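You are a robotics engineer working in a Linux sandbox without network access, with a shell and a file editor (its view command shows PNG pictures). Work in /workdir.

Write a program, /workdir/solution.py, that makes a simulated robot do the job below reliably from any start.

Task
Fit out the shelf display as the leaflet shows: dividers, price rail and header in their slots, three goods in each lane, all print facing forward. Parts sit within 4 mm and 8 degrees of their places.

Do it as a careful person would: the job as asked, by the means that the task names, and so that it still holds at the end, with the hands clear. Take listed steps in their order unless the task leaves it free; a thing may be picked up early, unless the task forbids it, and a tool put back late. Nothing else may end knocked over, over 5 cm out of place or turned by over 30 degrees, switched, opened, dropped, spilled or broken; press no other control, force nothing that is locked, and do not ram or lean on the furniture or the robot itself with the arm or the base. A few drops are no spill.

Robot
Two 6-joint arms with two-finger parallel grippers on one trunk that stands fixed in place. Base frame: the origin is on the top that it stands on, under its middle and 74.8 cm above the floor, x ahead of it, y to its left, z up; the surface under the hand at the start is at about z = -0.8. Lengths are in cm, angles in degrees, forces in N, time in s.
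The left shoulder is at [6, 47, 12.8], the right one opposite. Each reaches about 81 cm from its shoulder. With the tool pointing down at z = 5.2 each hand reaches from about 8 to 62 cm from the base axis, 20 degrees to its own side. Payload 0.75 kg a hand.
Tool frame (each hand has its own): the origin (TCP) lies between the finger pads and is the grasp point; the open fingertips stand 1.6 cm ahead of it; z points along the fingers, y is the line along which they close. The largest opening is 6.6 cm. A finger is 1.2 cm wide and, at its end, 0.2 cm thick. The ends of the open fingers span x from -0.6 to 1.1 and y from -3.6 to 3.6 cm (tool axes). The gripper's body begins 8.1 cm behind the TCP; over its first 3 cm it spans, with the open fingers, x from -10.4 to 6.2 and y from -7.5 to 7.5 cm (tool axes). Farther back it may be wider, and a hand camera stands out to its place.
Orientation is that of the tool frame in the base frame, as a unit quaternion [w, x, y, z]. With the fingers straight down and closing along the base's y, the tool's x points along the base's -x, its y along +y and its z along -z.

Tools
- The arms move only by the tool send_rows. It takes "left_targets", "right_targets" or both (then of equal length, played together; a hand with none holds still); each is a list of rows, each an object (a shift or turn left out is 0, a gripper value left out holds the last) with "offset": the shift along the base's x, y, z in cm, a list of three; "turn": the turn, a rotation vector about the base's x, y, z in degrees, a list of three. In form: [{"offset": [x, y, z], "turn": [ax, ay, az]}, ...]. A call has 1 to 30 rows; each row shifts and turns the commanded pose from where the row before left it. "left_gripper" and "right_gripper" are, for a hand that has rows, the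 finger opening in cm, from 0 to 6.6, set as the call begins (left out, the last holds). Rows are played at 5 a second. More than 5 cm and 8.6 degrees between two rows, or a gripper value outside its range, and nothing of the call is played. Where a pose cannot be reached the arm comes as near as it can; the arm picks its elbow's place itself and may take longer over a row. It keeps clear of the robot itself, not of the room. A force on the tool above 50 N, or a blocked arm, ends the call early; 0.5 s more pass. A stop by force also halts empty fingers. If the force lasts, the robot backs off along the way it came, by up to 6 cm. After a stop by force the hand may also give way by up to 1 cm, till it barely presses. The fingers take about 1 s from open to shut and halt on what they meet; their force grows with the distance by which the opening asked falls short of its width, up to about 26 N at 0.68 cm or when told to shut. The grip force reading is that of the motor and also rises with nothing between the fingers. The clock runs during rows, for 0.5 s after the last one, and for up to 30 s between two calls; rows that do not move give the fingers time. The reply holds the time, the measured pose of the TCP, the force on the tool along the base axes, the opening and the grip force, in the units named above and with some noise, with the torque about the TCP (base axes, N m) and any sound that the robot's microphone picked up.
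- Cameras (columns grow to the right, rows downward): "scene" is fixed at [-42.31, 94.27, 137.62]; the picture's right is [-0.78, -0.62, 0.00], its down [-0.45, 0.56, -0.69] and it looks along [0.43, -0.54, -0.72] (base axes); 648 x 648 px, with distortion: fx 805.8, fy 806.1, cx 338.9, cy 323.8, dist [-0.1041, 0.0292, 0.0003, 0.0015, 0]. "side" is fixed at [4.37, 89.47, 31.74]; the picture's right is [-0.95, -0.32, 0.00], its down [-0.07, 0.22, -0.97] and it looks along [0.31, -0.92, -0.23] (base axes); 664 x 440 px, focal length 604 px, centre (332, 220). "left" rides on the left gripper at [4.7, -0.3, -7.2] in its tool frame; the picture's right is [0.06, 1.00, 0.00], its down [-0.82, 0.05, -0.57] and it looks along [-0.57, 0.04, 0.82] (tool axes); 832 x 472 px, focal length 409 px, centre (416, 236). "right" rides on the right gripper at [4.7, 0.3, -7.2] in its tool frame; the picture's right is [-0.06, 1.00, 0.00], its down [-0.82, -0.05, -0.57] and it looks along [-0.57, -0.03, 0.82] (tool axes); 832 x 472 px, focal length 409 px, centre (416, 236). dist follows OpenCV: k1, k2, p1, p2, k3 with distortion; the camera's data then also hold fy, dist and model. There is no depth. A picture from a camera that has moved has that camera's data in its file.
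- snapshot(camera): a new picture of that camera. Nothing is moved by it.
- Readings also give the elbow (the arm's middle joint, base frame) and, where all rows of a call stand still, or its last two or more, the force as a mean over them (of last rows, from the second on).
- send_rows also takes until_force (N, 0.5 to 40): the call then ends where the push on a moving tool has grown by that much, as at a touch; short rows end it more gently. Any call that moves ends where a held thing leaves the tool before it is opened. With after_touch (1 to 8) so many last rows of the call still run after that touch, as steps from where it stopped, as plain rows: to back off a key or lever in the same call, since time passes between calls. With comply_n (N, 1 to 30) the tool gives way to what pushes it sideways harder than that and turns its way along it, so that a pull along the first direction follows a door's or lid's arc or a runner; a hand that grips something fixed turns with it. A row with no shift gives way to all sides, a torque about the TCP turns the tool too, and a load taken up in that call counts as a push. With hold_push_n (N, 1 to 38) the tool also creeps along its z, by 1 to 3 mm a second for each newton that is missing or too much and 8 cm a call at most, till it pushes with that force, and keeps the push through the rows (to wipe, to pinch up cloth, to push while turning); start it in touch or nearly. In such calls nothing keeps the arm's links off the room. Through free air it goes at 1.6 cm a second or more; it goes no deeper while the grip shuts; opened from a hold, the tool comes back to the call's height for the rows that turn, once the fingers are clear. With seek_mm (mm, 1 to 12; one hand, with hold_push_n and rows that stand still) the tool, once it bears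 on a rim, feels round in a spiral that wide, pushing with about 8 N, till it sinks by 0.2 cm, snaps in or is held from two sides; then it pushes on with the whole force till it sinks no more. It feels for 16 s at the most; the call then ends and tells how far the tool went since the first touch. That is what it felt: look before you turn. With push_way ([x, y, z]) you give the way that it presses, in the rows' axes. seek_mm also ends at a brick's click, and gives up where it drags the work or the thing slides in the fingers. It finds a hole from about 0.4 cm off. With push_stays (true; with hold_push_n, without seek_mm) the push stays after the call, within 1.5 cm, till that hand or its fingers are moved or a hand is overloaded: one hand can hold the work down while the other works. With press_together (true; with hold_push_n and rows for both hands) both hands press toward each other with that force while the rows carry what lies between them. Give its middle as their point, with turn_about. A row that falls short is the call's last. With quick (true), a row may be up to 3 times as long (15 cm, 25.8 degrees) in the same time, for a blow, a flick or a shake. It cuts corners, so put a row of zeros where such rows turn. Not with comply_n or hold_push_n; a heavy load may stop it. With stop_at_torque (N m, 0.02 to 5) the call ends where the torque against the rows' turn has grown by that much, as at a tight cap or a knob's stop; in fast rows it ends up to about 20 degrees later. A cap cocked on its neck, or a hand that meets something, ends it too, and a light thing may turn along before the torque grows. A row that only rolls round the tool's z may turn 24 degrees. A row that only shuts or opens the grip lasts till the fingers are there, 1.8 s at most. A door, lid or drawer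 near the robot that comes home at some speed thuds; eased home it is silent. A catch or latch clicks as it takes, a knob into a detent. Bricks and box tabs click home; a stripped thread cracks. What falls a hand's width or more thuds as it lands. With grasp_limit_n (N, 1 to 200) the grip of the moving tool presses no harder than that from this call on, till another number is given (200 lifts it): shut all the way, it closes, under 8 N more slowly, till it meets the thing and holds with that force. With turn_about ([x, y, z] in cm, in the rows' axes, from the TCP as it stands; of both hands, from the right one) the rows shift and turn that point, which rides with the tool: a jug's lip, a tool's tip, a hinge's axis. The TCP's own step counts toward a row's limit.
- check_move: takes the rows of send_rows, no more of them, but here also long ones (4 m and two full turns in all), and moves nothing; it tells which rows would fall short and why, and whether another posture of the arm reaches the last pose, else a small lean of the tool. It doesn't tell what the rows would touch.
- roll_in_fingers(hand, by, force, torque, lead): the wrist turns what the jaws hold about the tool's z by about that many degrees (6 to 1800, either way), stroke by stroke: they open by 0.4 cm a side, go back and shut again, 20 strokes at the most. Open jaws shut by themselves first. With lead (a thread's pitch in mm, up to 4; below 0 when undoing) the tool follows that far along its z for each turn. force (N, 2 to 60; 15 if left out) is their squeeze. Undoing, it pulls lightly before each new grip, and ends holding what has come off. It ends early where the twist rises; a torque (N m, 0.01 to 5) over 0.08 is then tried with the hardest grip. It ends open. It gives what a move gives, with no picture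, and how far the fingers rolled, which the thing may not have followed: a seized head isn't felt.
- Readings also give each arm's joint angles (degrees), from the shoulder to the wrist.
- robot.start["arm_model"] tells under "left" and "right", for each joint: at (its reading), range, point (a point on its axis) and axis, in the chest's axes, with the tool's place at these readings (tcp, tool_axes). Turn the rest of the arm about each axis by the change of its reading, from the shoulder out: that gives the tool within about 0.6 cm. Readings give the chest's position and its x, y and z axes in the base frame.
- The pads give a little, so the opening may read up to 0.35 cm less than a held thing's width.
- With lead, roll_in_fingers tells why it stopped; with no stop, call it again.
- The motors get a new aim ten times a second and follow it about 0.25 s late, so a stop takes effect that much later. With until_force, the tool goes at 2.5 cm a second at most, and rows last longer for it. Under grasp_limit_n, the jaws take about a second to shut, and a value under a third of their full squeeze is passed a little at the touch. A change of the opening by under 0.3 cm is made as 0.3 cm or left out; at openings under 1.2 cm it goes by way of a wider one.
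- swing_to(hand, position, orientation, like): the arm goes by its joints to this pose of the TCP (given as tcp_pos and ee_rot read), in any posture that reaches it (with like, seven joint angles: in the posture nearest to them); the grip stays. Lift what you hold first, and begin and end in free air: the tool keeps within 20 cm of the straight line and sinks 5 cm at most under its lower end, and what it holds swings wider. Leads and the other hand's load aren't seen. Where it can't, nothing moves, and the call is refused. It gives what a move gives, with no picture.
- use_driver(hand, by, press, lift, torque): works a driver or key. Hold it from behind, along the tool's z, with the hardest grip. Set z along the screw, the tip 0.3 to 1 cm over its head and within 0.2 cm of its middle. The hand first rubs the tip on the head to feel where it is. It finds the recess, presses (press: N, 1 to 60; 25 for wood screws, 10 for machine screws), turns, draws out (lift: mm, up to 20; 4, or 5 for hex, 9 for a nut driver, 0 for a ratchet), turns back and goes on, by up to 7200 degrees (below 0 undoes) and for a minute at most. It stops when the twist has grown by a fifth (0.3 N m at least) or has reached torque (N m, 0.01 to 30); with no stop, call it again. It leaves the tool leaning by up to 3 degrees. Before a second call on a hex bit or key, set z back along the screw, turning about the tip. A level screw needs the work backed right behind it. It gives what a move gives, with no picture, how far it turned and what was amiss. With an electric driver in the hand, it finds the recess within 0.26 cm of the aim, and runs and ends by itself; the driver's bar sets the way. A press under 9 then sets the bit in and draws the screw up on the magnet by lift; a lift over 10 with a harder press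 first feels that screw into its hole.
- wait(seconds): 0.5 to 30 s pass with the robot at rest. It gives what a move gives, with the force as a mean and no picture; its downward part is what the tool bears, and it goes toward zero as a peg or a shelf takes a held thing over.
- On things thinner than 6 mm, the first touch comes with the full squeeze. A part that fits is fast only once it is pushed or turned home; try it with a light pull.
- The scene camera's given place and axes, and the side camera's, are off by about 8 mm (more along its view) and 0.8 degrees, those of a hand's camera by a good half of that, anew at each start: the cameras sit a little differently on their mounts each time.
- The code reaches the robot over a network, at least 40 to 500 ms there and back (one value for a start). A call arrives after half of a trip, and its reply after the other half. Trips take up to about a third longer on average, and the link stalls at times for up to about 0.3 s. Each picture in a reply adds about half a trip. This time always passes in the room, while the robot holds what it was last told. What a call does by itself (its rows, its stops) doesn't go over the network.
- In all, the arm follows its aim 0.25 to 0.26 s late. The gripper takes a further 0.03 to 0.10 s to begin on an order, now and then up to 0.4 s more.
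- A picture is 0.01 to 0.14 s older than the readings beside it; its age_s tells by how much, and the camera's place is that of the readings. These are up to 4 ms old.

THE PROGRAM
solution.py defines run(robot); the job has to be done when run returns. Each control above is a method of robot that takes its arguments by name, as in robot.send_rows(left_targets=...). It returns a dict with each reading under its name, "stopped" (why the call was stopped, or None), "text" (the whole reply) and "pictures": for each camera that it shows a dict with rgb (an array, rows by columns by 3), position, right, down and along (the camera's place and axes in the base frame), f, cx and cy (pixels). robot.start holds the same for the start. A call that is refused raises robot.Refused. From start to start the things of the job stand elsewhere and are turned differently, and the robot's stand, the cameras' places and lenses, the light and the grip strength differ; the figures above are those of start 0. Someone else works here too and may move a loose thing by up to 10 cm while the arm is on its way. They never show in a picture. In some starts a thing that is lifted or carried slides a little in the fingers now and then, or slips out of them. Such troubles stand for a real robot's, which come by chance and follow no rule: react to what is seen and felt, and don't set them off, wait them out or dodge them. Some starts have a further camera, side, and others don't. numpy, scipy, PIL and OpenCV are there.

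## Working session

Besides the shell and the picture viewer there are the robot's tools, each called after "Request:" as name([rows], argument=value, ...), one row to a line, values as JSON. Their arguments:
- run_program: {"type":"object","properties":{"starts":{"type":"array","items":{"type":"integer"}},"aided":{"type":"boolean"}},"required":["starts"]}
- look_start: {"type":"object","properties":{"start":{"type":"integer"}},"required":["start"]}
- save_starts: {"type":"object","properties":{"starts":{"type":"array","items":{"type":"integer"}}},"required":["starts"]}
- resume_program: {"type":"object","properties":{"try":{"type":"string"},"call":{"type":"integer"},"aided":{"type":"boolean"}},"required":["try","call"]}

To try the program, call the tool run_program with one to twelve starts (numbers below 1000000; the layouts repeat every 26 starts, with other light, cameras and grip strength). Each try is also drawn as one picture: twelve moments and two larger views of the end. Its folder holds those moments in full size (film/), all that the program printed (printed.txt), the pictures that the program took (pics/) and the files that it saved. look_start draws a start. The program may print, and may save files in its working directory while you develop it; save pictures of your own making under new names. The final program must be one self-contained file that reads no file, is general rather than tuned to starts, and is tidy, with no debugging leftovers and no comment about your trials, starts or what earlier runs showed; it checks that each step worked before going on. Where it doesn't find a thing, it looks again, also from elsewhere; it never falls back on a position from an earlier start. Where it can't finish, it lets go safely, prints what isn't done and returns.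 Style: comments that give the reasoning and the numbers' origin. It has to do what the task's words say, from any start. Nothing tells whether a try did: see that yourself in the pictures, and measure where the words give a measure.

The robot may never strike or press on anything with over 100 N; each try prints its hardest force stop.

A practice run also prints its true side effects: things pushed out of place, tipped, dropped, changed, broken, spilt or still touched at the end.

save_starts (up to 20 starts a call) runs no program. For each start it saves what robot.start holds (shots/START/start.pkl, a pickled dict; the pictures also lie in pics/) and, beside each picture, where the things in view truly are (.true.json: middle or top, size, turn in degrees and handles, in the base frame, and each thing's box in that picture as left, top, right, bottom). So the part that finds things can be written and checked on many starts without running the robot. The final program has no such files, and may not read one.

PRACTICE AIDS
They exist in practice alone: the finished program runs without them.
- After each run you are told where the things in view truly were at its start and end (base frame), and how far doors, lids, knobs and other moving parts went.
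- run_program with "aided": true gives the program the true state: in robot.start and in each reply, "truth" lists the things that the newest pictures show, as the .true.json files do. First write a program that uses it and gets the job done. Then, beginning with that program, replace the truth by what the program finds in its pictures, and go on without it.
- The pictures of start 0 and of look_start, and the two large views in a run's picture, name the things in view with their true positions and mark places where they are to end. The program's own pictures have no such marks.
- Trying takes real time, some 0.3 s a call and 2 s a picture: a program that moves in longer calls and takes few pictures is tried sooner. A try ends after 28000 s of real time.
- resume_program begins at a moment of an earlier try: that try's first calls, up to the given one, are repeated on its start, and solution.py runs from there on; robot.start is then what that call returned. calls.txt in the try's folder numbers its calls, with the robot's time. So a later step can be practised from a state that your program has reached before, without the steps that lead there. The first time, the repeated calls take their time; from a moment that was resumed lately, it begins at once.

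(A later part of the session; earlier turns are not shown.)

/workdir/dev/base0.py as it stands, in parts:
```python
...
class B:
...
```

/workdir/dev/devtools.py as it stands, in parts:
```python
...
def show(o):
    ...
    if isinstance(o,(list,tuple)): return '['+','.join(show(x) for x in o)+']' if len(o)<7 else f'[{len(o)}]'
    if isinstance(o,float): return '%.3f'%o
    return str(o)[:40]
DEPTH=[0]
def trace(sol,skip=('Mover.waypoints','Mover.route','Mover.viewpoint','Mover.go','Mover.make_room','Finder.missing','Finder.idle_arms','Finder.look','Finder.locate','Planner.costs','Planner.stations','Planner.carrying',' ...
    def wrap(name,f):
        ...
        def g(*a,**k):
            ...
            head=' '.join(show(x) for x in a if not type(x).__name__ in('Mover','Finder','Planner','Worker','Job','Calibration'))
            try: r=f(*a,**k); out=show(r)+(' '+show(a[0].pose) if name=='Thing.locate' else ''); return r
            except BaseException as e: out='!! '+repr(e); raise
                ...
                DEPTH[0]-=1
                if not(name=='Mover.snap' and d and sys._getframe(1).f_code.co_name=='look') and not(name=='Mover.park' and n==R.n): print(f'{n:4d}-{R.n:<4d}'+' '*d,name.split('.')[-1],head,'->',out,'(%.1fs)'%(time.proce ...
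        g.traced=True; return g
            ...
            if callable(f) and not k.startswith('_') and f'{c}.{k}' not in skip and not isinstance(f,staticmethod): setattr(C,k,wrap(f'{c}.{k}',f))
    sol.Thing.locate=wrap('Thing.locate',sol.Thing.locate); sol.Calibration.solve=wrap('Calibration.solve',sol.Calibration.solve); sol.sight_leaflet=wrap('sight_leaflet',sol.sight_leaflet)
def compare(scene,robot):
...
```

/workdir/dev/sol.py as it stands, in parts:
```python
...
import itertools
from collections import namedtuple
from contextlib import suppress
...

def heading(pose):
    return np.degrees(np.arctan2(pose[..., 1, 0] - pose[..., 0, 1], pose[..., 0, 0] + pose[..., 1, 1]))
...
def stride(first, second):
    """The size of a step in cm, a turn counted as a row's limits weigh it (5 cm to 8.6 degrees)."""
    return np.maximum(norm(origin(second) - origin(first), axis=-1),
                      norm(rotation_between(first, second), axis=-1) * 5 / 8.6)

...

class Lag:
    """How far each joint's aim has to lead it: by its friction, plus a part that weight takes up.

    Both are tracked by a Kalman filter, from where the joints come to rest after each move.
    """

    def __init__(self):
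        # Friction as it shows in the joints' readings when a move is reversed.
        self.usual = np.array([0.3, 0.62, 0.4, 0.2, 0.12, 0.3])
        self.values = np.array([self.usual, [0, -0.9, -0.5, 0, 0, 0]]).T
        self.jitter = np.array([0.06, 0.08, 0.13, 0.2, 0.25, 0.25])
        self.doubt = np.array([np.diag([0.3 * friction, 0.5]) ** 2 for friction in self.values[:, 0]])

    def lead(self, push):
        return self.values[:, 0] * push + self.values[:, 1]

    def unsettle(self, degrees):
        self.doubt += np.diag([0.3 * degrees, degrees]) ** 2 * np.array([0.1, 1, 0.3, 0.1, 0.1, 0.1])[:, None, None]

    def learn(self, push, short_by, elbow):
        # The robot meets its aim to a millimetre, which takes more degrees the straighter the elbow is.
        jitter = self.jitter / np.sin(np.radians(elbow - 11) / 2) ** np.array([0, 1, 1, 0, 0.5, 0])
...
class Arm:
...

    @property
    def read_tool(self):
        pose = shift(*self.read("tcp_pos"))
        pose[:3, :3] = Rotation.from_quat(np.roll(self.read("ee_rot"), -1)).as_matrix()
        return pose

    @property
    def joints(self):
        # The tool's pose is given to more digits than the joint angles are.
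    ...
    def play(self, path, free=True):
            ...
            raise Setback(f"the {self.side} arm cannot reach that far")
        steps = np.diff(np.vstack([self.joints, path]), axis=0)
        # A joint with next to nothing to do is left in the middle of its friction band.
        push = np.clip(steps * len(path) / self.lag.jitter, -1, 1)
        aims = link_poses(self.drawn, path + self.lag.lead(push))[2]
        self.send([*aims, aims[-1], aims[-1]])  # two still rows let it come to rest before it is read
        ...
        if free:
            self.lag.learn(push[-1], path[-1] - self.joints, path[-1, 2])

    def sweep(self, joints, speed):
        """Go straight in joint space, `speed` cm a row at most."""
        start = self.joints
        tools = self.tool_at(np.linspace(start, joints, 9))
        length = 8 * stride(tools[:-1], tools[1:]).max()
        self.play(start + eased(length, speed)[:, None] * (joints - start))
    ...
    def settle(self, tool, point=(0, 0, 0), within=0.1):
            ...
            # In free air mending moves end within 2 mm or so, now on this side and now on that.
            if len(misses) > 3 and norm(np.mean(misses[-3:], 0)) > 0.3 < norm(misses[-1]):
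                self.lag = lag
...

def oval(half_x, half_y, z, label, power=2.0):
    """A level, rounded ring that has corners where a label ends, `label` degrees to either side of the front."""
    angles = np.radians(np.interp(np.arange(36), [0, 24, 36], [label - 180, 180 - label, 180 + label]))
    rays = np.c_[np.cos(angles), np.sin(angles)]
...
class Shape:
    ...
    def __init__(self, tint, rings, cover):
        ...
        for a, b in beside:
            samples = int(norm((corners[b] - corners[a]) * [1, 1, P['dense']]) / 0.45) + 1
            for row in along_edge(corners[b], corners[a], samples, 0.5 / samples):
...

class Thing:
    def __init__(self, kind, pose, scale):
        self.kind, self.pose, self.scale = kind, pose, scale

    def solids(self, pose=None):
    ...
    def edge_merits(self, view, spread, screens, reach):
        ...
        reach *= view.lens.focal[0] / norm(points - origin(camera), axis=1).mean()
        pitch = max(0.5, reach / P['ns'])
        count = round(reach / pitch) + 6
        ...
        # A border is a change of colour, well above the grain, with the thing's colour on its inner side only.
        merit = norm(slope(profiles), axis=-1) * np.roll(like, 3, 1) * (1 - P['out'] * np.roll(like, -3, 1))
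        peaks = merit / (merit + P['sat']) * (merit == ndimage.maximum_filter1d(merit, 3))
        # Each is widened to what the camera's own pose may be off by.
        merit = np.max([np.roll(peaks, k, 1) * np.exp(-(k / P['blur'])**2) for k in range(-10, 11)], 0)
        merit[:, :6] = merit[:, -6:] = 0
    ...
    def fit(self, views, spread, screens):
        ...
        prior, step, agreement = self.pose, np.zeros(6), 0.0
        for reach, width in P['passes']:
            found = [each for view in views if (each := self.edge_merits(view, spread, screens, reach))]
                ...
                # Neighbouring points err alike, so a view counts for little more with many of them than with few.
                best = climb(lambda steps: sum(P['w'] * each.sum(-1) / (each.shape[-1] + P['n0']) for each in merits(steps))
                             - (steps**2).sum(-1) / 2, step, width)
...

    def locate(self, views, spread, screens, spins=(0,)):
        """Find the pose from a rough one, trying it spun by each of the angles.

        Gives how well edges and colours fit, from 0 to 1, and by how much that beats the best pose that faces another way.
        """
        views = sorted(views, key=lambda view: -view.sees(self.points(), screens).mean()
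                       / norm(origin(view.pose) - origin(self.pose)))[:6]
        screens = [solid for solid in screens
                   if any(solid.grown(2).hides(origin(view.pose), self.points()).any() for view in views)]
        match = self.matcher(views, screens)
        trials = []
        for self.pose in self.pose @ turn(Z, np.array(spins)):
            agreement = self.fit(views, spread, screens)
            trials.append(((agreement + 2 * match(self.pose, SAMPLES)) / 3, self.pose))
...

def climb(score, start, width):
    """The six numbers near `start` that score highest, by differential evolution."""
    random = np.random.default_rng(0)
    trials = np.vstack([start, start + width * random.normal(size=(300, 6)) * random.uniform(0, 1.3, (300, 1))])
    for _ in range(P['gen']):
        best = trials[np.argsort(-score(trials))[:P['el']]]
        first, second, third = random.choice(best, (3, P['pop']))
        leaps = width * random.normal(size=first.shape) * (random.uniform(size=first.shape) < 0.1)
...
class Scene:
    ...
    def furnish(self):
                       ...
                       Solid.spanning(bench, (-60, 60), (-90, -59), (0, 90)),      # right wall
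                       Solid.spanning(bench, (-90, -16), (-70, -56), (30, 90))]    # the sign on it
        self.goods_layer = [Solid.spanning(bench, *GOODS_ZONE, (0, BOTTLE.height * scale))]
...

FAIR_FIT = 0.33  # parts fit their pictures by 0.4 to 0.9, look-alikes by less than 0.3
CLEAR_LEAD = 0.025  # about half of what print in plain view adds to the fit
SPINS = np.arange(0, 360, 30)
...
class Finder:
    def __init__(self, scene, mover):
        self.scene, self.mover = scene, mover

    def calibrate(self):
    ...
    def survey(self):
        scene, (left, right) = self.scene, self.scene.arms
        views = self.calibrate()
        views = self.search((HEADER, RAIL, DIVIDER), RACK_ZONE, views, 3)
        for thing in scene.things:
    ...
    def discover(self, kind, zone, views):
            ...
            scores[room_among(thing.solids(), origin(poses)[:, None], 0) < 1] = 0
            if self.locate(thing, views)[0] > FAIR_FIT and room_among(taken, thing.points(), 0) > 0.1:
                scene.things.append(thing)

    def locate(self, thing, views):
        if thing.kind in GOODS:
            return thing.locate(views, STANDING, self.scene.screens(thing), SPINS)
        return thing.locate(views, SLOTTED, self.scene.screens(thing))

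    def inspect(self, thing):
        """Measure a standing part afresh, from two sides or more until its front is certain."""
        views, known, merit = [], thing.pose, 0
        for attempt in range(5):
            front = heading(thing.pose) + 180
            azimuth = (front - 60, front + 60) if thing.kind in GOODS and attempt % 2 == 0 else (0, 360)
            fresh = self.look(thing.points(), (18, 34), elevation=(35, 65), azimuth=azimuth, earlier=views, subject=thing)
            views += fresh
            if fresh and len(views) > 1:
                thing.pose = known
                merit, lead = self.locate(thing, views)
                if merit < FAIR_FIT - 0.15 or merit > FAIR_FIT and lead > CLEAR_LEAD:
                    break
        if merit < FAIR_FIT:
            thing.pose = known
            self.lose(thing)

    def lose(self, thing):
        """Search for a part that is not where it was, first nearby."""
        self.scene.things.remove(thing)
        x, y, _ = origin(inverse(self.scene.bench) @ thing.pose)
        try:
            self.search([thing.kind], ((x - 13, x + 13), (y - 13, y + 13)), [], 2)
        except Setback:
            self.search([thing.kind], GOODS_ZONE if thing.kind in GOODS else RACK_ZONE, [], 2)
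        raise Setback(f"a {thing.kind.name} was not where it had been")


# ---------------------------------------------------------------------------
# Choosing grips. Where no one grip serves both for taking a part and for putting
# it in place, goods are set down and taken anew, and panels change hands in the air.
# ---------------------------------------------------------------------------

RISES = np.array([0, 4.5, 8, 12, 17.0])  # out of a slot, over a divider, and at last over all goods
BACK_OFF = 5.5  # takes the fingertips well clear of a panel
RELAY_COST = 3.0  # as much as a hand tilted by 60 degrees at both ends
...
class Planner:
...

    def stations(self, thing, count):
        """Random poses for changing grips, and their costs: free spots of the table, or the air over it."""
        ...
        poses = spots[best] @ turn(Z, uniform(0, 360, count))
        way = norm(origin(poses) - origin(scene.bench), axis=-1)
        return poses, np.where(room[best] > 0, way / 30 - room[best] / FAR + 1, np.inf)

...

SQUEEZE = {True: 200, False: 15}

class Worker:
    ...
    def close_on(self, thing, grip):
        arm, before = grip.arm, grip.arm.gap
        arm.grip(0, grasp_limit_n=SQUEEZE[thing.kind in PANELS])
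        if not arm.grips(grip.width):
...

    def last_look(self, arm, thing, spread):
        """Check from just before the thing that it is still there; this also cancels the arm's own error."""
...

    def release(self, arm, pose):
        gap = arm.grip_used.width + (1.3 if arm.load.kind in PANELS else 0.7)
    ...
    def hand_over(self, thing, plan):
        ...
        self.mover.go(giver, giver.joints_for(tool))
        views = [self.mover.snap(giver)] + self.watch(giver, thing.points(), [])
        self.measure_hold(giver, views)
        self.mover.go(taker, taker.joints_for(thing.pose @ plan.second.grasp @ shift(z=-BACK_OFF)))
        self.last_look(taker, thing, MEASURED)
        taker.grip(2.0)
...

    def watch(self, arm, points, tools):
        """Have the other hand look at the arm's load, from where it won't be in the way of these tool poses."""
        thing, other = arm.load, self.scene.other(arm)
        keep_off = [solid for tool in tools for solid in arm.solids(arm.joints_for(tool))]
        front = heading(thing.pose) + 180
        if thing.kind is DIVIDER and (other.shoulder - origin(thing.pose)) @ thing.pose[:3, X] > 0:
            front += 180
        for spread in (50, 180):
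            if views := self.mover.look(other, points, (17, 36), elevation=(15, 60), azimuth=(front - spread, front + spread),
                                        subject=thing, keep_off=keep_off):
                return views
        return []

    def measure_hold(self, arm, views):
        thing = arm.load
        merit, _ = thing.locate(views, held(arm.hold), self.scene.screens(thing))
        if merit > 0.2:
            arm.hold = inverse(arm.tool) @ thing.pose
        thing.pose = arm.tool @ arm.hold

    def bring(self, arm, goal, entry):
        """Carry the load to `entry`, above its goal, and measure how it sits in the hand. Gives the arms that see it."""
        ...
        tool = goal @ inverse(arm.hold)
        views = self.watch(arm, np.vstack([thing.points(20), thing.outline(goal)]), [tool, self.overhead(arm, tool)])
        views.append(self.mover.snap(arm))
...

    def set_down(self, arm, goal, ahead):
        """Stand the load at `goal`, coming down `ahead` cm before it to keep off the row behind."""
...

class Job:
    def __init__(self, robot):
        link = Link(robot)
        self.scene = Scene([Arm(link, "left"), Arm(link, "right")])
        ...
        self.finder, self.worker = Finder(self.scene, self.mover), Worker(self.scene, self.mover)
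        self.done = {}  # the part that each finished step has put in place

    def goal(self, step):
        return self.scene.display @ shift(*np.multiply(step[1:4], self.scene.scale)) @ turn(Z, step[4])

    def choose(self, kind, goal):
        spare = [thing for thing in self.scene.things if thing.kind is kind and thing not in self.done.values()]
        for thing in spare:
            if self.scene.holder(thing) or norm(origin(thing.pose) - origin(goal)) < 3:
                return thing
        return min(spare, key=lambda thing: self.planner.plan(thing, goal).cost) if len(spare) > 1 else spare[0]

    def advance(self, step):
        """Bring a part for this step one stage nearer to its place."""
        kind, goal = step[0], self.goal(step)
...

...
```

```bash
cd /workdir/dev; cat > /tmp/e1.py <<'EOF'
from ed import *
# ---- f: inline the tuning
between('f','import os\nP = dict','\n\ndef oval','')
sub('f',"[1, 1, P['dense']]","[1, 1, 2]")
sub('f',"reach / P['ns']","reach / 35")
sub('f',"P['lw']","41")
sub('f',"P['out']","0.8")
sub('f',"P['sat']","8")
sub('f',"P['blur']","6")
sub('f',"P['passes']:","((2.2, 1), (1.5, 0.7), (0.4, 0.1)):  # from coarse to fine")
sub('f',"P['w'] * each.sum(-1) / (each.shape[-1] + P['n0'])","80 * each.sum(-1) / (each.shape[-1] + 40)")
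sub('f',"range(P['gen'])","range(16)")
sub('f',"[:P['el']]","[:16]")
sub('f',"(3, P['pop'])","(3, 120)")
sub('f','''class Thing:
    def __init__(self, kind, pose, scale):
        self.kind, self.pose, self.scale = kind, pose, scale
''','''def squared(hold, grasp):
    """The hold, mended so that the part lies flat on the pads and midway between them, as it did in `grasp`."""
    tipped = np.degrees(np.cross(hold[:3, :3] @ grasp[:3, Y], [0, 1, 0]))
    hold = shift(*PAD) @ motion(np.r_[0, 0, 0, tipped]) @ shift(*-PAD) @ hold
    return shift(y=-origin(hold)[Y]) @ hold


class Sighting(namedtuple("Sighting", "edges colour lead")):
    """How well a part's edges and colours fit the pictures, and by how much the colours beat it facing another way."""

    @property
    def found(self):
        # Edges of a part agree by 0.45 and more; edges of other things in its place by 0.3 at most.
        return self.edges > 0.35 and self.colour > 0.1


class Thing:
    def __init__(self, kind, pose, scale):
        self.kind, self.pose, self.scale = kind, pose, scale
        self.front_known = False
        self.suspect = False  # whether it may have moved since it was last measured
''')
between('f','    def locate(self, views, spread, screens, spins=(0,)):','\n\ndef climb','''    def locate(self, views, spread, screens, spins=(0,)):
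        """Find the pose from a rough one, trying it spun by each of the angles."""
        views = sorted(views, key=lambda view: -view.sees(self.points(), screens).mean()
                       / norm(origin(view.pose) - origin(self.pose)))[:6]
        screens = [solid for solid in screens
                   if any(solid.grown(2).hides(origin(view.pose), self.points()).any() for view in views)]
        match = self.matcher(views, screens)
        trials = []
        for self.pose in self.pose @ turn(Z, np.array(spins)):
            trials.append((self.fit(views, spread, screens), match(self.pose, SAMPLES), self.pose))
        edges, colour, self.pose = max(trials, key=lambda trial: trial[0] + 2 * trial[1])
        return Sighting(edges, colour, colour - match(self.pose @ turn(Z, np.arange(60, 301, 30)), SAMPLES).max())
''')
# ---- c: lag model, settle
between('c','class Lag:','    def unsettle','''class Lag:
    """How far each joint's aim has to lead it: by its friction, plus a part that weight takes up.

    Both are tracked by a Kalman filter, from where the joints come to rest after each move.
    """

    def __init__(self):
        # Friction as it shows in the joints' readings when a move is reversed.
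        self.usual = np.array([0.3, 0.62, 0.4, 0.2, 0.12, 0.3])
        self.values = np.array([self.usual, [0, 0, -0.5, 0, 0, 0]]).T
        self.jitter = np.array([0.06, 0.08, 0.13, 0.2, 0.25, 0.25])
        self.doubt = np.array([np.diag([0.3 * friction, 0.5]) ** 2 for friction in self.values[:, 0]])

    def lead(self, push, path):
        # At the shoulder, sag and friction both grow with the moment of the outstretched arm.
        moment = np.sin(np.radians([path[:, 1] + 11, path[:, 1] + path[:, 2]])).T @ [0.92, 0.6]
        lead = self.values[:, 0] * push + self.values[:, 1]
        lead[:, 1] += 0.7 * (np.abs(moment) - 1) * self.values[1, 0] * push[:, 1] - 1.1 * moment
        return lead

''')
sub('c','''        steps = np.diff(np.vstack([self.joints, path]), axis=0)
''','''        start = self.joints
        steps = np.diff(np.vstack([start, path]), axis=0)
''')
sub('c','self.lag.lead(push))[2]','self.lag.lead(push, path))[2]')
sub('c','''            self.lag.learn(push[-1], path[-1] - self.joints, path[-1, 2])''','''            stuck = np.abs(self.joints - start) < 0.02  # such a joint lacks more than its short way tells
            self.lag.learn(push[-1], path[-1] - self.joints + 0.12 * stuck * push[-1], path[-1, 2])''')
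sub('c','''    @property
    def load_balls(self):''','''    @property
    def pressed(self):
        """Whether the force reading is beyond what the joints' friction alone shows in free air."""
        force = self.read("force")
        return force[Z] > 6 or norm(force[:2]) > 12

    @property
    def load_balls(self):''')
sub('c','''            if len(misses) > 3 and norm(np.mean(misses[-3:], 0)) > 0.3 < norm(misses[-1]):''',
'''            lasting = min(norm(np.mean(misses[-3:], 0)), norm(misses[-1]))
            if len(misses) > 3 and lasting > (0.25 if self.pressed else 0.6):''')
# ---- g: keep-out
sub('g','''(30, 90))]    # the sign on it''','''(30, 90)),    # the sign on it
                       Solid.spanning(bench, (-90, -42), (-70, -46), (30, 90))]    # the narrow corner behind the right arm''')
# ---- h: face panels
sub('h','''        score = 2 * seen.mean(1) + fresh - haste * travel(arm.joints, joints) / 250
''','''        score = 2 * seen.mean(1) + fresh - haste * travel(arm.joints, joints) / 250
        if subject is not None and subject.kind in PANELS:  # edge-on, a sheet shows neither its ends nor its tabs
            score += 1.5 * np.minimum(np.abs(unit(origin(cameras) - centre) @ subject.pose[:3, X]), 0.45)
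''')
# ---- i
between('i','FAIR_FIT = ','CLEAR_LEAD','')
sub('i','CLEAR_LEAD = 0.025  # about half of what print in plain view adds to the fit','CLEAR_LEAD = 0.04  # about half of what print in plain view adds to the colours\' fit')
sub('i','if self.locate(thing, views)[0] > FAIR_FIT and','if self.locate(thing, views).found and')
between('i','    def locate(self, thing, views):',None,'''    def locate(self, thing, views):
        spins = SPINS if thing.kind in GOODS and not thing.front_known else (0,)
        return thing.locate(views, STANDING if thing.kind in GOODS else SLOTTED, self.scene.screens(thing), spins)

    def inspect(self, thing):
        """Measure a standing part afresh, from two sides or more until its front is certain."""
        views, known, sighting = [], thing.pose, None
        for attempt in range(5):
            front = heading(thing.pose) + 180
            azimuth = (front - 60, front + 60) if thing.kind in GOODS and attempt % 2 == 0 else (0, 360)
            fresh = self.look(np.vstack([thing.points(20), thing.outline(thing.pose)]), (18, 34), elevation=(35, 65),
                              azimuth=azimuth, earlier=views, subject=thing)
            views += fresh
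            if not fresh or len(views) < 2:
                continue
            thing.pose = known
            sighting = self.locate(thing, views)
            if thing.front_known and (not sighting.found or sighting.lead < -CLEAR_LEAD / 2 or apart(thing.pose, known) > 0.8):
                thing.pose, thing.front_known = known, False
                sighting = self.locate(thing, views)
            thing.front_known |= sighting.found and (thing.kind in PANELS or sighting.lead > CLEAR_LEAD)
            if thing.front_known or sighting.colour < -0.1:
                break
        if sighting is None:
            raise Setback(f"no camera gets a view of a {thing.kind.name}")
        if not sighting.found:
            thing.pose = known
            self.scene.things.remove(thing)
            self.lost.append(thing)
            raise Setback(f"a {thing.kind.name} is not where it was")
        thing.suspect = False
        self.glance_around(thing, views)

    def glance_around(self, subject, views):
        """Note which other goods in these views are no longer as they were measured."""
        scene = self.scene
        for thing in scene.things:
            screens = scene.screens(thing)
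            if (thing.kind in GOODS and thing is not subject and not scene.holder(thing)
                    and sum(view.sees(thing.points(), screens).mean() > 0.4 for view in views) > 1):
                again = copy.copy(thing)
                thing.suspect |= not again.locate(views, MEASURED, screens).found or apart(again.pose, thing.pose) > 0.6

    def catch_up(self):
        """Search for the parts that are lost, first near where they were, and measure those that may have moved."""
        while self.lost:
            kind, (x, y, _) = self.lost[0].kind, origin(inverse(self.scene.bench) @ self.lost[0].pose)
            with suppress(Setback):
                self.search([kind], ((x - 13, x + 13), (y - 13, y + 13)), [], 2)
            if self.missing(kind):
                self.search([kind], GOODS_ZONE if kind in GOODS else RACK_ZONE, [], 2)
            self.lost = [thing for thing in self.lost if thing.kind is not kind]
        for thing in [thing for thing in self.scene.things if thing.suspect and not self.scene.holder(thing)]:
            self.inspect(thing)
''')
sub('i','''        self.scene, self.mover = scene, mover
''','''        self.scene, self.mover, self.lost = scene, mover, []
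''')
sub('a','''def heading(pose):''','''def apart(first, second):
    return norm(origin(second) - origin(first), axis=-1)


def heading(pose):''')
sub('a','''    return np.maximum(norm(origin(second) - origin(first), axis=-1),
                      norm(rotation_between(first, second), axis=-1) * 5 / 8.6)''','''    return np.maximum(apart(first, second), norm(rotation_between(first, second), axis=-1) * 5 / 8.6)''')
s=open('src/h_move.py').read().replace('apart = travel','lengths = travel').replace('apart[','lengths['); open('src/h_move.py','w').write(s)
sub('f','''/ norm(origin(view.pose) - origin(self.pose)))[:6]''','''/ apart(view.pose, self.pose))[:6]''')
EOF
python3 /tmp/e1.py 2>&1 || (cd /workdir/dev; PYTHONPATH=. python3 /tmp/e1.py); grep -n "apart" src/e_calib.py; sed -n 95,201p src/e_calib.py
```

```text
Traceback (most recent call last):
  File "/tmp/e1.py", line 1, in <module>
    from ed import *
ModuleNotFoundError: No module named 'ed'

def sight_base(view):
    """The camera's pose in the display's frame at scale 1 and the slots' edges, or None."""
    blobs = slot_blobs(view)
    if not blobs:
        return None
    pixels, spots, lengthwise = blobs
    model = SLOTS[:10, 0] + 1j * SLOTS[:10, 1]
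    alike = lengthwise[:, None] == (SLOTS[:10, 3] > 1)
    best, best_gaps = 5.5, None
    for (i, k), (j, m) in itertools.combinations(np.argwhere(alike), 2):
        if i == j or k == m:
            continue
        factor = (spots[i] - spots[j]) / (model[k] - model[m])
        if 0.75 < abs(factor) < 1.3 and abs(np.angle(factor)) < 0.7:
            gaps = np.abs(spots[:, None] - spots[i] - factor * (model - model[k])) + 9 * ~alike
            score = np.maximum(0, 1 - (gaps.min(0) / 1.2) ** 2).sum()
            if score > best:
                best, best_gaps = score, gaps
    if best_gaps is None:
        return None
    matched = np.flatnonzero(best_gaps.min(0) < 1.2)
    # Six divider slots alone would fit as well one lane over.
    if len(matched) < 7:
        return None
    _, rotation, offset = cv2.solvePnP(SLOTS[matched, :3], pixels[best_gaps.argmin(0)[matched]],
                                       view.lens.matrix, None)
    camera = inverse(motion(np.r_[offset.ravel(), np.degrees(rotation.ravel())]))
    usable = view.lens.free_area(view.arm.mount, view.gap)
    camera, edges = fit_camera(view, camera, *slot_edges(), (4, 2.5, 2), usable, 10.0)
    if len(edges.points) < 70 or np.median(np.abs(edges.misfit(camera))) > 0.45:
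        return None
    return camera, edges


def sight_fingers(views):
    """The camera's pose in the tool's frame and its fingers' edges, or None.

    In the mean of several pictures everything but the fingers is blurred away.
    """
    view = copy.copy(views[0])
    view.rgb = np.mean([each.rgb for each in views], 0).astype(np.uint8)
    usable = np.zeros(view.rgb.shape[:2], bool)
    usable[8:-8, 8:-8] = True
    mount, edges = fit_camera(view, view.arm.given_mount, *finger_edges(view.gap), (60, 40, 25, 12, 5, 2.5), usable,
                              np.array([1, 1, 1, 0.1, 0.1, 0.1]))
    return (mount, edges) if len(edges.points) > 0.8 * edges.sought and np.quantile(np.abs(edges.misfit(mount)), 0.8) < 1 else None


def condensed(camera, edges):
    """A sighting as joints, camera pose, and 6 x 7 weights that give the edges' misfit for a step from that pose."""
    misfit = edges.misfit(camera)
    slopes = np.array([edges.misfit(camera @ motion(step)) - misfit for step in 1e-3 * np.eye(6)]).T / 1e-3
    # Edges are good to half a pixel; stray ones count for little.
    weights = np.c_[slopes, misfit] / (0.5 + 2 * misfit**2)[:, None]
    return edges.view.joints, camera, np.linalg.qr(weights, mode="r")[:6]


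def sighting_misfit(seen, weights, expected):
    return (np.einsum("...ab,...b->...a", weights[..., :6], difference(seen, expected)) + weights[..., 6]).ravel()


class Calibration:
    def __init__(self, arms):
        self.views, self.slots = {arm: [] for arm in arms}, {arm: [] for arm in arms}
        self.fingers = {}
        self.base = None  # x, y, z, heading and scale of the display

    def add(self, view):
        self.views[view.arm].append(view)
        sighting = sight_base(view)
        if sighting is not None:
            self.slots[view.arm].append(condensed(*sighting))
            if self.base is None:
                pose = view.pose @ inverse(sighting[0])
                self.base = np.r_[origin(pose), heading(pose), 1.0]

    def misfit(self, values):
        """Take the base and the arms to be as `values` says, and tell how badly that fits."""
        self.base = values[:5]
        parts = [[(values[4] - 1) / 0.08], values[5:]]
        for arm, flaws in zip(self.slots, values[5:].reshape(-1, 7, 6)):
            arm.assume(flaws * FLAW_SIZES)
            if self.slots[arm]:
                joints, seen, weights = map(np.array, zip(*self.slots[arm]))
                cameras = inverse(shift(*values[:3]) @ turn(Z, values[3])) @ arm.tool_at(joints) @ arm.mount
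                cameras[:, :3, 3] /= values[4]
                parts.append(sighting_misfit(seen, weights, cameras))
            if arm in self.fingers:
                parts.append(sighting_misfit(*self.fingers[arm][1:], arm.mount))
        return np.concatenate(parts)

    def solve(self):
        """Bring the arms' models up to date; gives the display's pose and scale."""
        for arm, views in self.views.items():
            if views and (sighting := sight_fingers(views)):
                self.fingers[arm] = condensed(*sighting)
        values = np.r_[self.base, np.ravel([arm.flaws / FLAW_SIZES for arm in self.slots])]
        for loss in ("linear", "cauchy"):  # the second pass discounts a sighting that disagrees with the rest
            values = least_squares(self.misfit, values, x_scale="jac", loss=loss, f_scale=4, ftol=1e-4, max_nfev=60).x
        self.misfit(values)
        for view in itertools.chain(*self.views.values()):
            view.reckon_pose()
        for arm in self.fingers:
            grey = np.median([unit(view.finger_colour()) for view in self.views[arm]], 0)
            arm.lens.balance *= grey.mean() / grey
        return shift(*self.base[:3]) @ turn(Z, self.base[3]), self.base[4]
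```

```bash
cd /workdir/dev; cat > /tmp/e2.py <<'EOF'
from ed import *
sub('j','''    def stations(self, thing, count):''','''    def blocker(self, thing, goal, loose):
        """The one of the `loose` goods that had better be moved out of the thing's way first, or None."""
        cost, things = self.plan(thing, goal).cost, self.scene.things
        if cost < 3 * RELAY_COST or not loose:
            return None
        nearest, without = sorted(loose, key=lambda good: min(apart(good.pose, thing.pose), apart(good.pose, goal)))[:4], []
        for good in nearest:
            things.remove(good)
            without.append(self.plan(thing, goal).cost)
            things.append(good)
        return nearest[np.argmin(without)] if min(without) + 1.5 * RELAY_COST <= cost else None

    def siding(self, good, places):
        """A free spot for the good, out of the way of work at these places."""
        spots, costs = self.stations(good, 300)
        costs += np.maximum(20 - apart(spots[:, None], np.array(places)), 0).sum(1)
        return min(spots[np.argsort(costs)[:40:5]], key=lambda spot: self.plan(good, spot).cost)

    def stations(self, thing, count):''')
sub('j','way = norm(origin(poses) - origin(scene.bench), axis=-1)\n        return poses, np.where(room[best] > 0, way / 30','return poses, np.where(room[best] > 0, apart(poses, scene.bench) / 30')

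sub('k','SQUEEZE = {True: 200, False: 15}','''# Grip forces in N. The box is a light carton; the panels are solid and get all that the fingers have.
SQUEEZE = {BOX: 6, CAN: 12, BOTTLE: 12, **dict.fromkeys(PANELS, 200)}
# Where to try a panel's tabs, across and along the slots, in steps as wide as their bevelled tips forgive.
PROBES = ((0, 0), (0, 0), (0.2, 0), (-0.2, 0), (0, 0.25), (0, -0.25), (0.4, 0), (-0.4, 0),
          *itertools.product((0.2, -0.2), (0.25, -0.25)))''')
sub('k','SQUEEZE[thing.kind in PANELS]','SQUEEZE[thing.kind]')
between('k','    def last_look','    def release','''    def last_look(self, arm, thing):
        """Check from just before the thing that it is still there; this also cancels the arm's own error."""
        view, screens, known = self.mover.snap(arm), self.scene.screens(thing), thing.pose
        if view.sees(thing.outline(known), screens).mean() > 0.2:
            if thing.fit([view], MEASURED, screens) < 0.3 or apart(thing.pose, known) > 0.9:
                thing.pose = known
                raise Setback(f"a {thing.kind.name} has moved")

    def pick(self, thing, grip):
        arm, tool = grip.arm, thing.pose @ grip.grasp
        # The fingers open so far that they have as much room to the thing as to its neighbours.
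        gaps = np.minimum(grip.width + np.array([1.7, 1.25, 0.8]), WIDEST)
        rooms = arm.room(arm.joints_for(np.array([tool] * 3)), self.scene.obstacles(thing), gaps)
        arm.grip(gaps[np.minimum(rooms, (gaps - grip.width) / 2).argmax()])
        self.come_over(arm, tool)
        height = thing.outline(thing.pose)[:, Z].max() + 3.5 - origin(tool)[Z]
        if origin(arm.tool)[Z] > origin(tool)[Z] + height + 1:
            arm.glide(shift(z=height) @ tool, 1.5)
        self.last_look(arm, thing)
        thing.home, tool = thing.pose, thing.pose @ grip.grasp
        arm.settle(shift(z=min(height - 1, origin(arm.tool)[Z] - origin(tool)[Z])) @ tool, within=0.2)
        arm.settle(tool)
        self.close_on(thing, grip)
        self.rise(arm)

''')
sub('k','self.last_look(taker, thing, MEASURED)','self.last_look(taker, thing)')
sub('k','self.watch(giver, thing.points(), [])','self.watch(giver, thing.outline(thing.pose), [])')
between('k','    def watch','    def bring','''    def watch(self, arm, points, tools):
        """Have the other hand look at the arm's load, from where it won't be in the way of these tool poses."""
        thing, other = arm.load, self.scene.other(arm)
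        keep_off = [solid for tool in tools for solid in arm.solids(arm.joints_for(tool))]
        front = heading(thing.pose) + 180
        for spread in (50 if thing.kind in GOODS else 180, 180):
            if views := self.mover.look(other, points, (17, 36), elevation=(15, 60), azimuth=(front - spread, front + spread),
                                        subject=thing, keep_off=keep_off):
                return views
        return []

    def measure_hold(self, arm, views):
        thing, hold = arm.load, squared(arm.hold, arm.grip_used.grasp)
        thing.pose = arm.tool @ hold
        if thing.fit(views, held(hold), self.scene.screens(thing)) > 0.33:
            arm.hold = inverse(arm.tool) @ thing.pose
        thing.pose = arm.tool @ arm.hold

''')
sub('k','np.vstack([thing.points(20), thing.outline(goal)])','np.vstack([thing.outline(thing.pose), thing.outline(goal)])')
between('k','    def set_down',None,'''    def roomiest(self, good, goal):
        """The pose near `goal` at which the good keeps farthest from its neighbours, as they really stand."""
        x, y = grid(*[np.linspace(-0.6, 0.6, 13)] * 2)
        skin = place(goal @ shift(x, y, 0.5), good.kind.shape.edges[::3, :3] * good.scale)
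        neighbours = [solid for solid in self.scene.screens(good) if solid.distance(origin(goal)) < 6]
        cramp = sum(np.exp(-solid.distance(skin).min(-1) / 0.25) for solid in neighbours)
        return (goal @ shift(x, y))[np.argmin(cramp + 0.3 * (x**2 + y**2))]

    def set_down(self, arm, goal):
        """Stand the load at `goal`. It comes down where there is most room and moves over only at the last."""
        spot = self.roomiest(arm.load, goal)
        ahead = 2.0 * (apart(goal, self.scene.display) < 10)  # in a lane, it keeps off the row behind
        watchers = self.bring(arm, goal, spot @ shift(-ahead, 0, 7.5))
        self.put(arm, spot @ shift(-0.2 * ahead, 0, 5.8), 0.2)  # just over the dividers
        self.put(arm, spot @ shift(z=3.5))  # just over the price rail
        arm.glide(spot @ shift(z=0.8) @ inverse(arm.hold))
        self.measure_hold(arm, [self.mover.snap(each) for each in watchers])
        self.put(arm, goal @ shift(z=0.4))
        arm.glide(goal @ shift(z=-0.15) @ inverse(arm.hold), 0.3, free=False)
        self.release(arm, goal)
        self.rise(arm)

    def insert(self, arm, goal):
        """Feel for the slots with a panel's tabs and press it home."""
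        thing = arm.load
        tab = -thing.kind.bottom * thing.scale
        # It comes down a little aside: a divider ends 1 mm before the back bar, and the others pass the dividers' ends.
        aside = self.scene.display[:3, X] * (1 if thing.kind is HEADER else -1)
        watchers = self.bring(arm, goal, shift(*0.6 * aside) @ goal @ shift(z=tab + 1.7))
        for spot in goal @ shift(*np.transpose(PROBES)):
            self.put(arm, shift(*0.45 * aside) @ spot @ shift(z=tab + 0.6), 0.2)
            self.put(arm, spot @ shift(z=tab + 0.35), 0.08)
            arm.glide(spot @ shift(z=tab - 0.75) @ inverse(arm.hold), 0.2, free=False)
            if difference(goal, thing.pose)[Z] < tab - 0.3 and self.press_home(arm, spot, watchers):
                arm.glide(arm.tool, free=False)
                self.release(arm, thing.pose)
                self.rise(arm)
                return
            arm.glide(shift(z=tab + 1.2 - difference(goal, thing.pose)[Z]) @ arm.tool, 0.5, free=False)
            self.measure_hold(arm, [self.mover.snap(each) for each in watchers])
        raise Setback(f"the tabs of the {thing.kind.name} miss their slots")

    def press_home(self, arm, goal, watchers):
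        """Press the panel down until the cameras see it seated; tells whether its tabs are well in."""
        panel = arm.load
        for press in (0.5, 1.0, 1.4):  # the arm presses with some 15 N for each cm that it is kept from its aim
            arm.glide(goal @ shift(z=-press) @ inverse(arm.hold), 0.3, free=False)
            self.measure_hold(arm, [self.mover.snap(each) for each in watchers])
            standing_out = (panel.outline(panel.pose) - panel.outline(goal))[:, Z].max()
            if standing_out < 0.2:
                break
        return standing_out < 0.6
''')
sub('f','''        self.front_known = False
''','''        self.home = pose  # where it was last taken from
        self.front_known = False
''')
between('l','        self.done = {}',None,'''        self.done = {}  # the part that each finished step has put in place
        self.misses = Counter()  # how often each step's part was found a little off its place

    def goal(self, step):
        return self.scene.display @ shift(*np.multiply(step[1:4], self.scene.scale)) @ turn(Z, step[4])

    def in_place(self, thing, step, leeway=0.0):
        """Whether the thing is within its share of the 4 mm and 8 degrees allowed.

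        The measuring is itself good to a millimetre, and to two in height, so goods get two thirds
        at first, and more each time that placing them anew has not helped. Panels are set by their slots.
        """
        off = difference(self.goal(step), thing.pose) * [1, 1, 0.5, 1, 1, 1]
        share = (0.95 if thing.kind in PANELS else 0.67) + 0.15 * self.misses[step] + leeway
        return thing in self.scene.things and norm(off[:3]) < 0.4 * share and norm(off[3:]) < 8 * share

    def loads(self):
        return [thing for thing in self.scene.things if self.scene.holder(thing)]

    def spares(self, *kinds):
        return [thing for thing in self.scene.things if thing.kind in kinds and thing not in self.done.values()]

    def choose(self, kind, goal):
        spares = self.spares(kind)
        for thing in spares:
            if self.scene.holder(thing) or apart(thing.pose, goal) < 3 or len(spares) == 1:
                return thing
        return min(spares, key=lambda thing: self.planner.plan(thing, goal).cost)

    def carry(self, thing, goal):
        """Bring the thing to `goal`, or to a spot where it can be taken with a better grip."""
        for _ in range(5):
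            plan, arm = self.planner.plan(thing, goal), self.scene.holder(thing)
            if not np.isfinite(plan.cost):
                break
            if arm is None:
                self.worker.pick(thing, plan.first)
            elif thing.kind in GOODS:
                return self.worker.set_down(arm, goal if plan.second is None else plan.station)
            elif plan.second is None:
                return self.worker.insert(arm, goal)
            else:
                self.worker.hand_over(thing, plan)
        raise Setback(f"there is no way to get a {thing.kind.name} to its place")

    def advance(self, step):
        """Check whether the step is done, and if not, bring its part a stage nearer to its place."""
        goal = self.goal(step)
        thing = self.choose(step[0], goal)
        for load in self.loads():
            stranded = load is not thing or not np.isfinite(self.planner.plan(load, goal).cost)
            return self.carry(load, load.home if stranded else goal)
        self.finder.inspect(thing)
        if self.in_place(thing, step):
            self.done[step] = thing
            return
        self.misses[step] += apart(thing.pose, goal) < 1
        self.finder.catch_up()
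        if good := self.planner.blocker(thing, goal, [good for good in self.spares(*GOODS) if good is not thing]):
            self.finder.inspect(good)
            return self.carry(good, self.planner.siding(good, [thing.pose, goal]))
        self.carry(thing, goal)

    def next_step(self):
        """The first step that is not done, or None. One whose part has been pushed out of place is to be done again."""
        if not self.loads():
            self.finder.catch_up()
            self.done = {step: thing for step, thing in self.done.items() if self.in_place(thing, step, 0.3)}
        return next((step for step in STEPS if step not in self.done), None)

    def persist(self, action, *arguments):
        """Try the action again after each setback, four times at most."""
        for _ in range(3):
            try:
                return action(*arguments)
            except Setback:
                self.worker.recover()
        return action(*arguments)

    def fit_out(self):
        for arm in self.scene.arms:
            arm.reset_aim()
        self.persist(self.finder.survey)
        rounds, trouble = Counter(), "a part does not stay in its place"
        while rounds[len(self.done)] < ROUNDS:
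            rounds[len(self.done)] += 1
            try:
                if (step := self.next_step()) is None:
                    return
                self.advance(step)
            except Setback as setback:
                trouble = setback
                self.worker.recover()
        raise Setback(trouble)

    def put_back(self):
        for load in self.loads():
            self.carry(load, load.home)

    def leave(self):
        """End with empty hands, high and clear of the display."""
        with suppress(Setback):
            self.persist(self.put_back)
        for arm in self.scene.arms:
            with suppress(Setback):
                self.persist(self.mover.park, arm)


def run(robot):
    job = Job(robot)
    try:
        job.fit_out()
        print("The display is fitted out.")
    except Setback as trouble:
        left = Counter(step[0].name for step in STEPS if step not in job.done)
        print(f"Stopped, as {trouble}. Not in place:", ", ".join(f"{count} x {name}" for name, count in left.items()))
    job.leave()
''')
sub('l','\n\nclass Job:','ROUNDS = 16  # a step takes two or three rounds of looking and acting when all goes well\n\n\nclass Job:')
sub('a','from collections import namedtuple','from collections import Counter, namedtuple')
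sub('i','''        views = self.calibrate()
''','''        scene.things.clear()
        views = self.calibrate()
''')
EOF
PYTHONPATH=. python3 /tmp/e2.py; cat shim.py; cat > m_all.py <<'EOF'
def main(robot):
    adv=Job.advance; rec=Worker.recover
    def advance(job,step):
        save(job,f'ck{robot.n}.pkl'); print('CK',robot.n,show(step),'t',robot.t)
        adv(job,step)
        if step in job.done: print('OFF',step[0].name,difference(job.goal(step),job.done[step].pose))
    def recover(w):
        print('SETBACK',robot.n,sys.exc_info()[1]); rec(w)
    Job.advance=advance; Worker.recover=recover
    trace(sol)
    if robot.start['t']>1:
        R=open('/workdir/dev/resume.txt').read().split()
        job=restore(f'/workdir/runs/{R[0]}/ck{R[1]}.pkl',robot); job.scene.arms[0].link.reading=robot.start; robot.n=int(R[1])
        sol.Job=lambda r:job; Arm.reset_aim=lambda a:None; Finder.survey=lambda f:None
    sol.run(robot)
EOF
python3 - <<'EOF'
import sys; sys.path.insert(0,'/workdir/dev')
from ed import *
sub('devtools.py',"'Job.goal','Worker.overhead')","'Job.goal','Worker.overhead','Job.loads','Job.spares','Job.in_place','Job.persist','Job.next_step','Job.fit_out')")
sub('devtools.py',"if name=='Thing.locate' else ''","if name[:5]=='Thing' else ''")
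sub('devtools.py',"if not(name=='Mover.snap'","if not(name=='Thing.fit' and sys._getframe(1).f_code.co_name=='locate') and not(name in('Finder.catch_up','Finder.glance_around','Planner.blocker') and n==R.n and out=='None') and not(name=='Mover.snap'")
sub('devtools.py',"    sol.Thing.locate=wrap(","    sol.Thing.fit=wrap('Thing.fit',sol.Thing.fit); sol.Thing.locate=wrap(")
sub('devtools.py',"if isinstance(o,float): return","if isinstance(o,(float,np.floating)): return")
EOF
python3 build.py m_all.py; python3 -c "import sol"; python3 -m pyflakes sol.py 2>/dev/null
```

```text
import os
os.environ['OPENBLAS_NUM_THREADS']='1'
import sys,pickle,time,traceback
sys.path.insert(0,'/workdir/dev')
import sol
from sol import *
from devtools import *
def run(robot):
    rec=Recorder(robot)
    try: main(rec)
    except BaseException:
        traceback.print_exc(file=sys.stdout); print(traceback.format_exc()[-500:],file=rec.stdout)
    finally: rec.close()
2002 lines
```

Request:
run_program(starts=[0,1,2,3], aided=true)

```text
start 0: the program ran to its end; ended at 2137 s after 920 calls; force stops 0; side effects: none; picture: runs/023_start0/film.png
truly, at the start (base frame, cm): shelf divider middle [27.4, 35.6, 2.8], turned 2.0 degrees; shelf divider middle [27.6, 31.5, 2.8], turned 2.0 degrees; shelf divider middle [27.8, 27.5, 2.8], turned 2.0 degrees; shelf divider middle [27.9, 23.4, 2.8], turned 2.0 degrees; price rail middle [40.2, 30.0, 1.7], turned -88.0 degrees; header board middle [45.1, 30.2, 10.0], turned -88.0 degrees; dish soap bottle middle [27.2, -20.2, 6.4], turned -115.0 degrees; dish soap bottle middle [32.2, -32.2, 6.4], turned 24.0 degrees; dish soap bottle middle [43.3, -13.8, 6.4], turned 9.0 degrees; scouring powder can middle [43.0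, -21.8, 5.3], turned -60.0 degrees; scouring powder can middle [43.3, -29.5, 5.3], turned -99.0 degrees; scouring powder can middle [22.7, -10.4, 5.3], turned -38.0 degrees; soap pad box middle [17.2, -26.7, 4.3], turned 131.0 degrees; soap pad box middle [16.7, 4.7, 4.3], turned -42.0 degrees; soap pad box middle [55.8, -31.1, 4.3], turned 20.0 degrees; leaflet middle [59.5, 1.6, 12.2], turned -90.0 degrees
truly, at the end (base frame, cm): shelf divider middle [34.0, 10.7, 2.8], turned 2.0 degrees; shelf divider middle [34.3, 4.1, 2.8], turned 3.0 degrees; shelf divider middle [34.6, -2.6, 2.8], turned 3.0 degrees; shelf divider middle [34.8, -9.3, 2.8], turned 2.0 degrees; price rail middle [26.2, 0.4, 1.7], turned -88.0 degrees; header board middle [43.3, 1.2, 10.0], turned -88.0 degrees; dish soap bottle middle [39.3, 7.6, 8.0], turned -87.0 degrees; dish soap bottle middle [34.2, 7.5, 8.0], turned -89.0 degrees; dish soap bottle middle [28.9, 7.0, 8.0], turned -88.0 degrees; scouring powder can middle [34.6, 0.8, 6.9], turned -87.0 degrees; scouring powder can middle [29.4, 0.7, 6.9], turned -88.0 degrees; scouring powder can middle [39.6, 0.8, 6.9], turned -86.0 degrees; soap pad box middle [34.7, -6.0, 5.9], turned -88.0 degrees; soap pad box middle [40.0, -5.7, 5.9], turned -88.0 degrees; soap pad box middle [29.5, -6.1, 5.9], turned -88.0 degrees

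start 1: the program ran to its end; ended at 2098 s after 844 calls; force stops 0; side effects: none; picture: runs/023_start1/film.png
truly, at the start (base frame, cm): shelf divider middle [28.9, 31.4, 2.8], turned 1.0 degrees; shelf divider middle [28.9, 27.6, 2.8], turned 1.0 degrees; shelf divider middle [29.0, 23.8, 2.8], turned 1.0 degrees; shelf divider middle [29.0, 20.0, 2.8], turned 1.0 degrees; price rail middle [41.7, 25.9, 1.8], turned -89.0 degrees; header board middle [46.2, 26.0, 9.5], turned -89.0 degrees; dish soap bottle middle [31.2, -23.0, 6.2], turned -157.0 degrees; dish soap bottle middle [21.8, -47.0, 6.2], turned -27.0 degrees; dish soap bottle middle [46.4, -18.1, 6.2], turned 92.0 degrees; scouring powder can middle [22.4, 4.5, 5.1], turned 48.0 degrees; scouring powder can middle [34.0, -34.1, 5.1], turned -90.0 degrees; scouring powder can middle [53.4, -32.7, 5.1], turned 176.0 degrees; soap pad box middle [29.4, -42.0, 4.2], turned -173.0 degrees; soap pad box middle [17.4, -31.4, 4.2], turned -97.0 degrees; soap pad box middle [42.8, -41.6, 4.2], turned -166.0 degrees; leaflet middle [60.0, -5.8, 12.4], turned -89.0 degrees
truly, at the end (base frame, cm): shelf divider middle [34.8, 6.2, 2.8], turned 1.0 degrees; shelf divider middle [34.8, 0.0, 2.8], turned 1.0 degrees; shelf divider middle [34.9, -6.5, 2.8], turned 1.0 degrees; shelf divider middle [35.0, -12.6, 2.8], turned 1.0 degrees; price rail middle [27.2, -3.3, 1.8], turned -89.0 degrees; header board middle [46.5, 26.0, 9.5], turned -89.0 degrees; dish soap bottle middle [39.6, 3.2, 7.7], turned -89.0 degrees; dish soap bottle middle [12.7, 16.7, 6.2], turned -9.0 degrees; dish soap bottle middle [46.4, -18.1, 6.2], turned 92.0 degrees; scouring powder can middle [22.4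, 4.6, 5.1], turned 47.0 degrees; scouring powder can middle [39.5, -3.2, 6.7], turned -89.0 degrees; scouring powder can middle [53.4, -32.7, 5.1], turned 176.0 degrees; soap pad box middle [34.9, -9.4, 5.7], turned -89.0 degrees; soap pad box middle [17.4, -31.4, 4.2], turned -97.0 degrees; soap pad box middle [40.0, -9.4, 5.7], turned -89.0 degrees

start 2: the program ran to its end; ended at 4230 s after 1669 calls; force stops 0; side effects: none; picture: runs/023_start2/film.png
truly, at the start (base frame, cm): shelf divider middle [33.5, 27.6, 2.7], turned -1.0 degrees; shelf divider middle [33.4, 23.8, 2.7], turned -1.0 degrees; shelf divider middle [33.3, 20.0, 2.7], turned -1.0 degrees; shelf divider middle [33.3, 16.2, 2.7], turned -1.0 degrees; price rail middle [46.1, 21.6, 1.7], turned -91.0 degrees; header board middle [50.6, 21.6, 9.4], turned -91.0 degrees; dish soap bottle middle [16.5, -5.7, 6.1], turned -24.0 degrees; dish soap bottle middle [40.0, -55.4, 6.1], turned -110.0 degrees; dish soap bottle middle [29.1, -56.2, 6.1], turned -100.0 degrees; scouring powder can middle [39.1, -30.4, 5.0], turned 133.0 degrees; scouring powder can middle [13.6, -21.3, 5.0], turned 179.0 degrees; scouring powder can middle [24.7, -14.7, 5.0], turned 71.0 degrees; soap pad box middle [24.9, -30.7, 4.1], turned -27.0 degrees; soap pad box middle [48.2, -30.6, 4.1], turned 77.0 degrees; soap pad box middle [41.4, -38.2, 4.1], turned -112.0 degrees; leaflet middle [63.3, -10.7, 13.5], turned -91.0 degrees
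truly, at the end (base frame, cm): shelf divider middle [38.5, 2.1, 2.7], turned -1.0 degrees; shelf divider middle [38.4, -4.1, 2.7], turned -1.0 degrees; shelf divider middle [38.3, -10.3, 2.7], turned -1.0 degrees; shelf divider middle [38.2, -16.6, 2.7], turned -1.0 degrees; price rail middle [30.6, -7.1, 1.7], turned -91.0 degrees; header board middle [50.6, 21.6, 9.4], turned -91.0 degrees; dish soap bottle middle [43.3, -1.1, 7.6], turned -92.0 degrees; dish soap bottle middle [38.6, -1.0, 7.6], turned -92.0 degrees; dish soap bottle middle [29.1, -56.2, 6.1], turned -100.0 degrees; scouring powder can middle [38.4, -7.4, 6.5], turned -90.0 degrees; scouring powder can middle [13.6, -21.3, 5.0], turned 179.0 degrees; scouring powder can middle [43.4, -7.6, 6.5], turned -92.0 degrees; soap pad box middle [24.9, -30.7, 4.1], turned -27.0 degrees; soap pad box middle [38.2, -13.5, 5.6], turned -91.0 degrees; soap pad box middle [43.1, -13.6, 5.6], turned -91.0 degrees; leaflet middle [63.3, -10.7, 13.5], turned -91.0 degrees

start 3: the program ran to its end; ended at 2056 s after 927 calls; force stops 0; side effects: sd powder is still touched; picture: runs/023_start3/film.png
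truly, at the start (base frame, cm): shelf divider middle [25.9, 37.6, 3.5], turned 5.0 degrees; shelf divider middle [26.2, 33.5, 3.5], turned 5.0 degrees; shelf divider middle [26.6, 29.4, 3.5], turned 5.0 degrees; shelf divider middle [26.9, 25.2, 3.5], turned 5.0 degrees; price rail middle [38.9, 32.5, 2.3], turned -85.0 degrees; header board middle [43.8, 32.9, 10.8], turned -85.0 degrees; dish soap bottle middle [30.1, -39.7, 7.2], turned 22.0 degrees; dish soap bottle middle [18.6, -32.7, 7.2], turned 168.0 degrees; dish soap bottle middle [25.1, -23.5, 7.2], turned -139.0 degrees; scouring powder can middle [12.8, -2.8, 6.0], turned 63.0 degrees; scouring powder can middle [35.0, -18.1, 6.0], turned 138.0 degrees; scouring powder can middle [44.6, -17.6, 6.0], turned 58.0 degrees; soap pad box middle [43.4, -39.8, 5.0], turned -13.0 degrees; soap pad box middle [20.1, -14.4, 5.0], turned 56.0 degrees; soap pad box middle [52.7, -33.8, 5.0], turned -7.0 degrees; leaflet middle [59.5, 2.1, 12.9], turned -85.0 degrees
truly, at the end (base frame, cm): shelf divider middle [33.5, 13.2, 3.5], turned 5.0 degrees; shelf divider middle [35.2, -7.2, 3.5], turned 5.0 degrees; shelf divider middle [34.0, 6.4, 3.5], turned 5.0 degrees; shelf divider middle [34.7, -0.4, 3.5], turned 5.0 degrees; price rail middle [25.9, 2.3, 2.3], turned -85.0 degrees; header board middle [43.8, 32.9, 10.8], turned -85.0 degrees; dish soap bottle middle [28.5, 9.5, 8.8], turned -86.0 degrees; dish soap bottle middle [33.7, 9.9, 8.8], turned -85.0 degrees; dish soap bottle middle [39.1, 10.2, 8.8], turned -85.0 degrees; scouring powder can middle [34.3, 2.9, 7.7], turned -84.0 degrees; scouring powder can middle [39.7, 3.7, 7.7], turned -86.0 degrees; scouring powder can middle [47.1, -40.2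, 30.0], turned 70.0 degrees; soap pad box middle [29.6, -4.4, 6.6], turned -85.0 degrees; soap pad box middle [40.1, -3.2, 6.6], turned -85.0 degrees; soap pad box middle [34.8, -3.9, 6.6], turned -85.0 degrees
```

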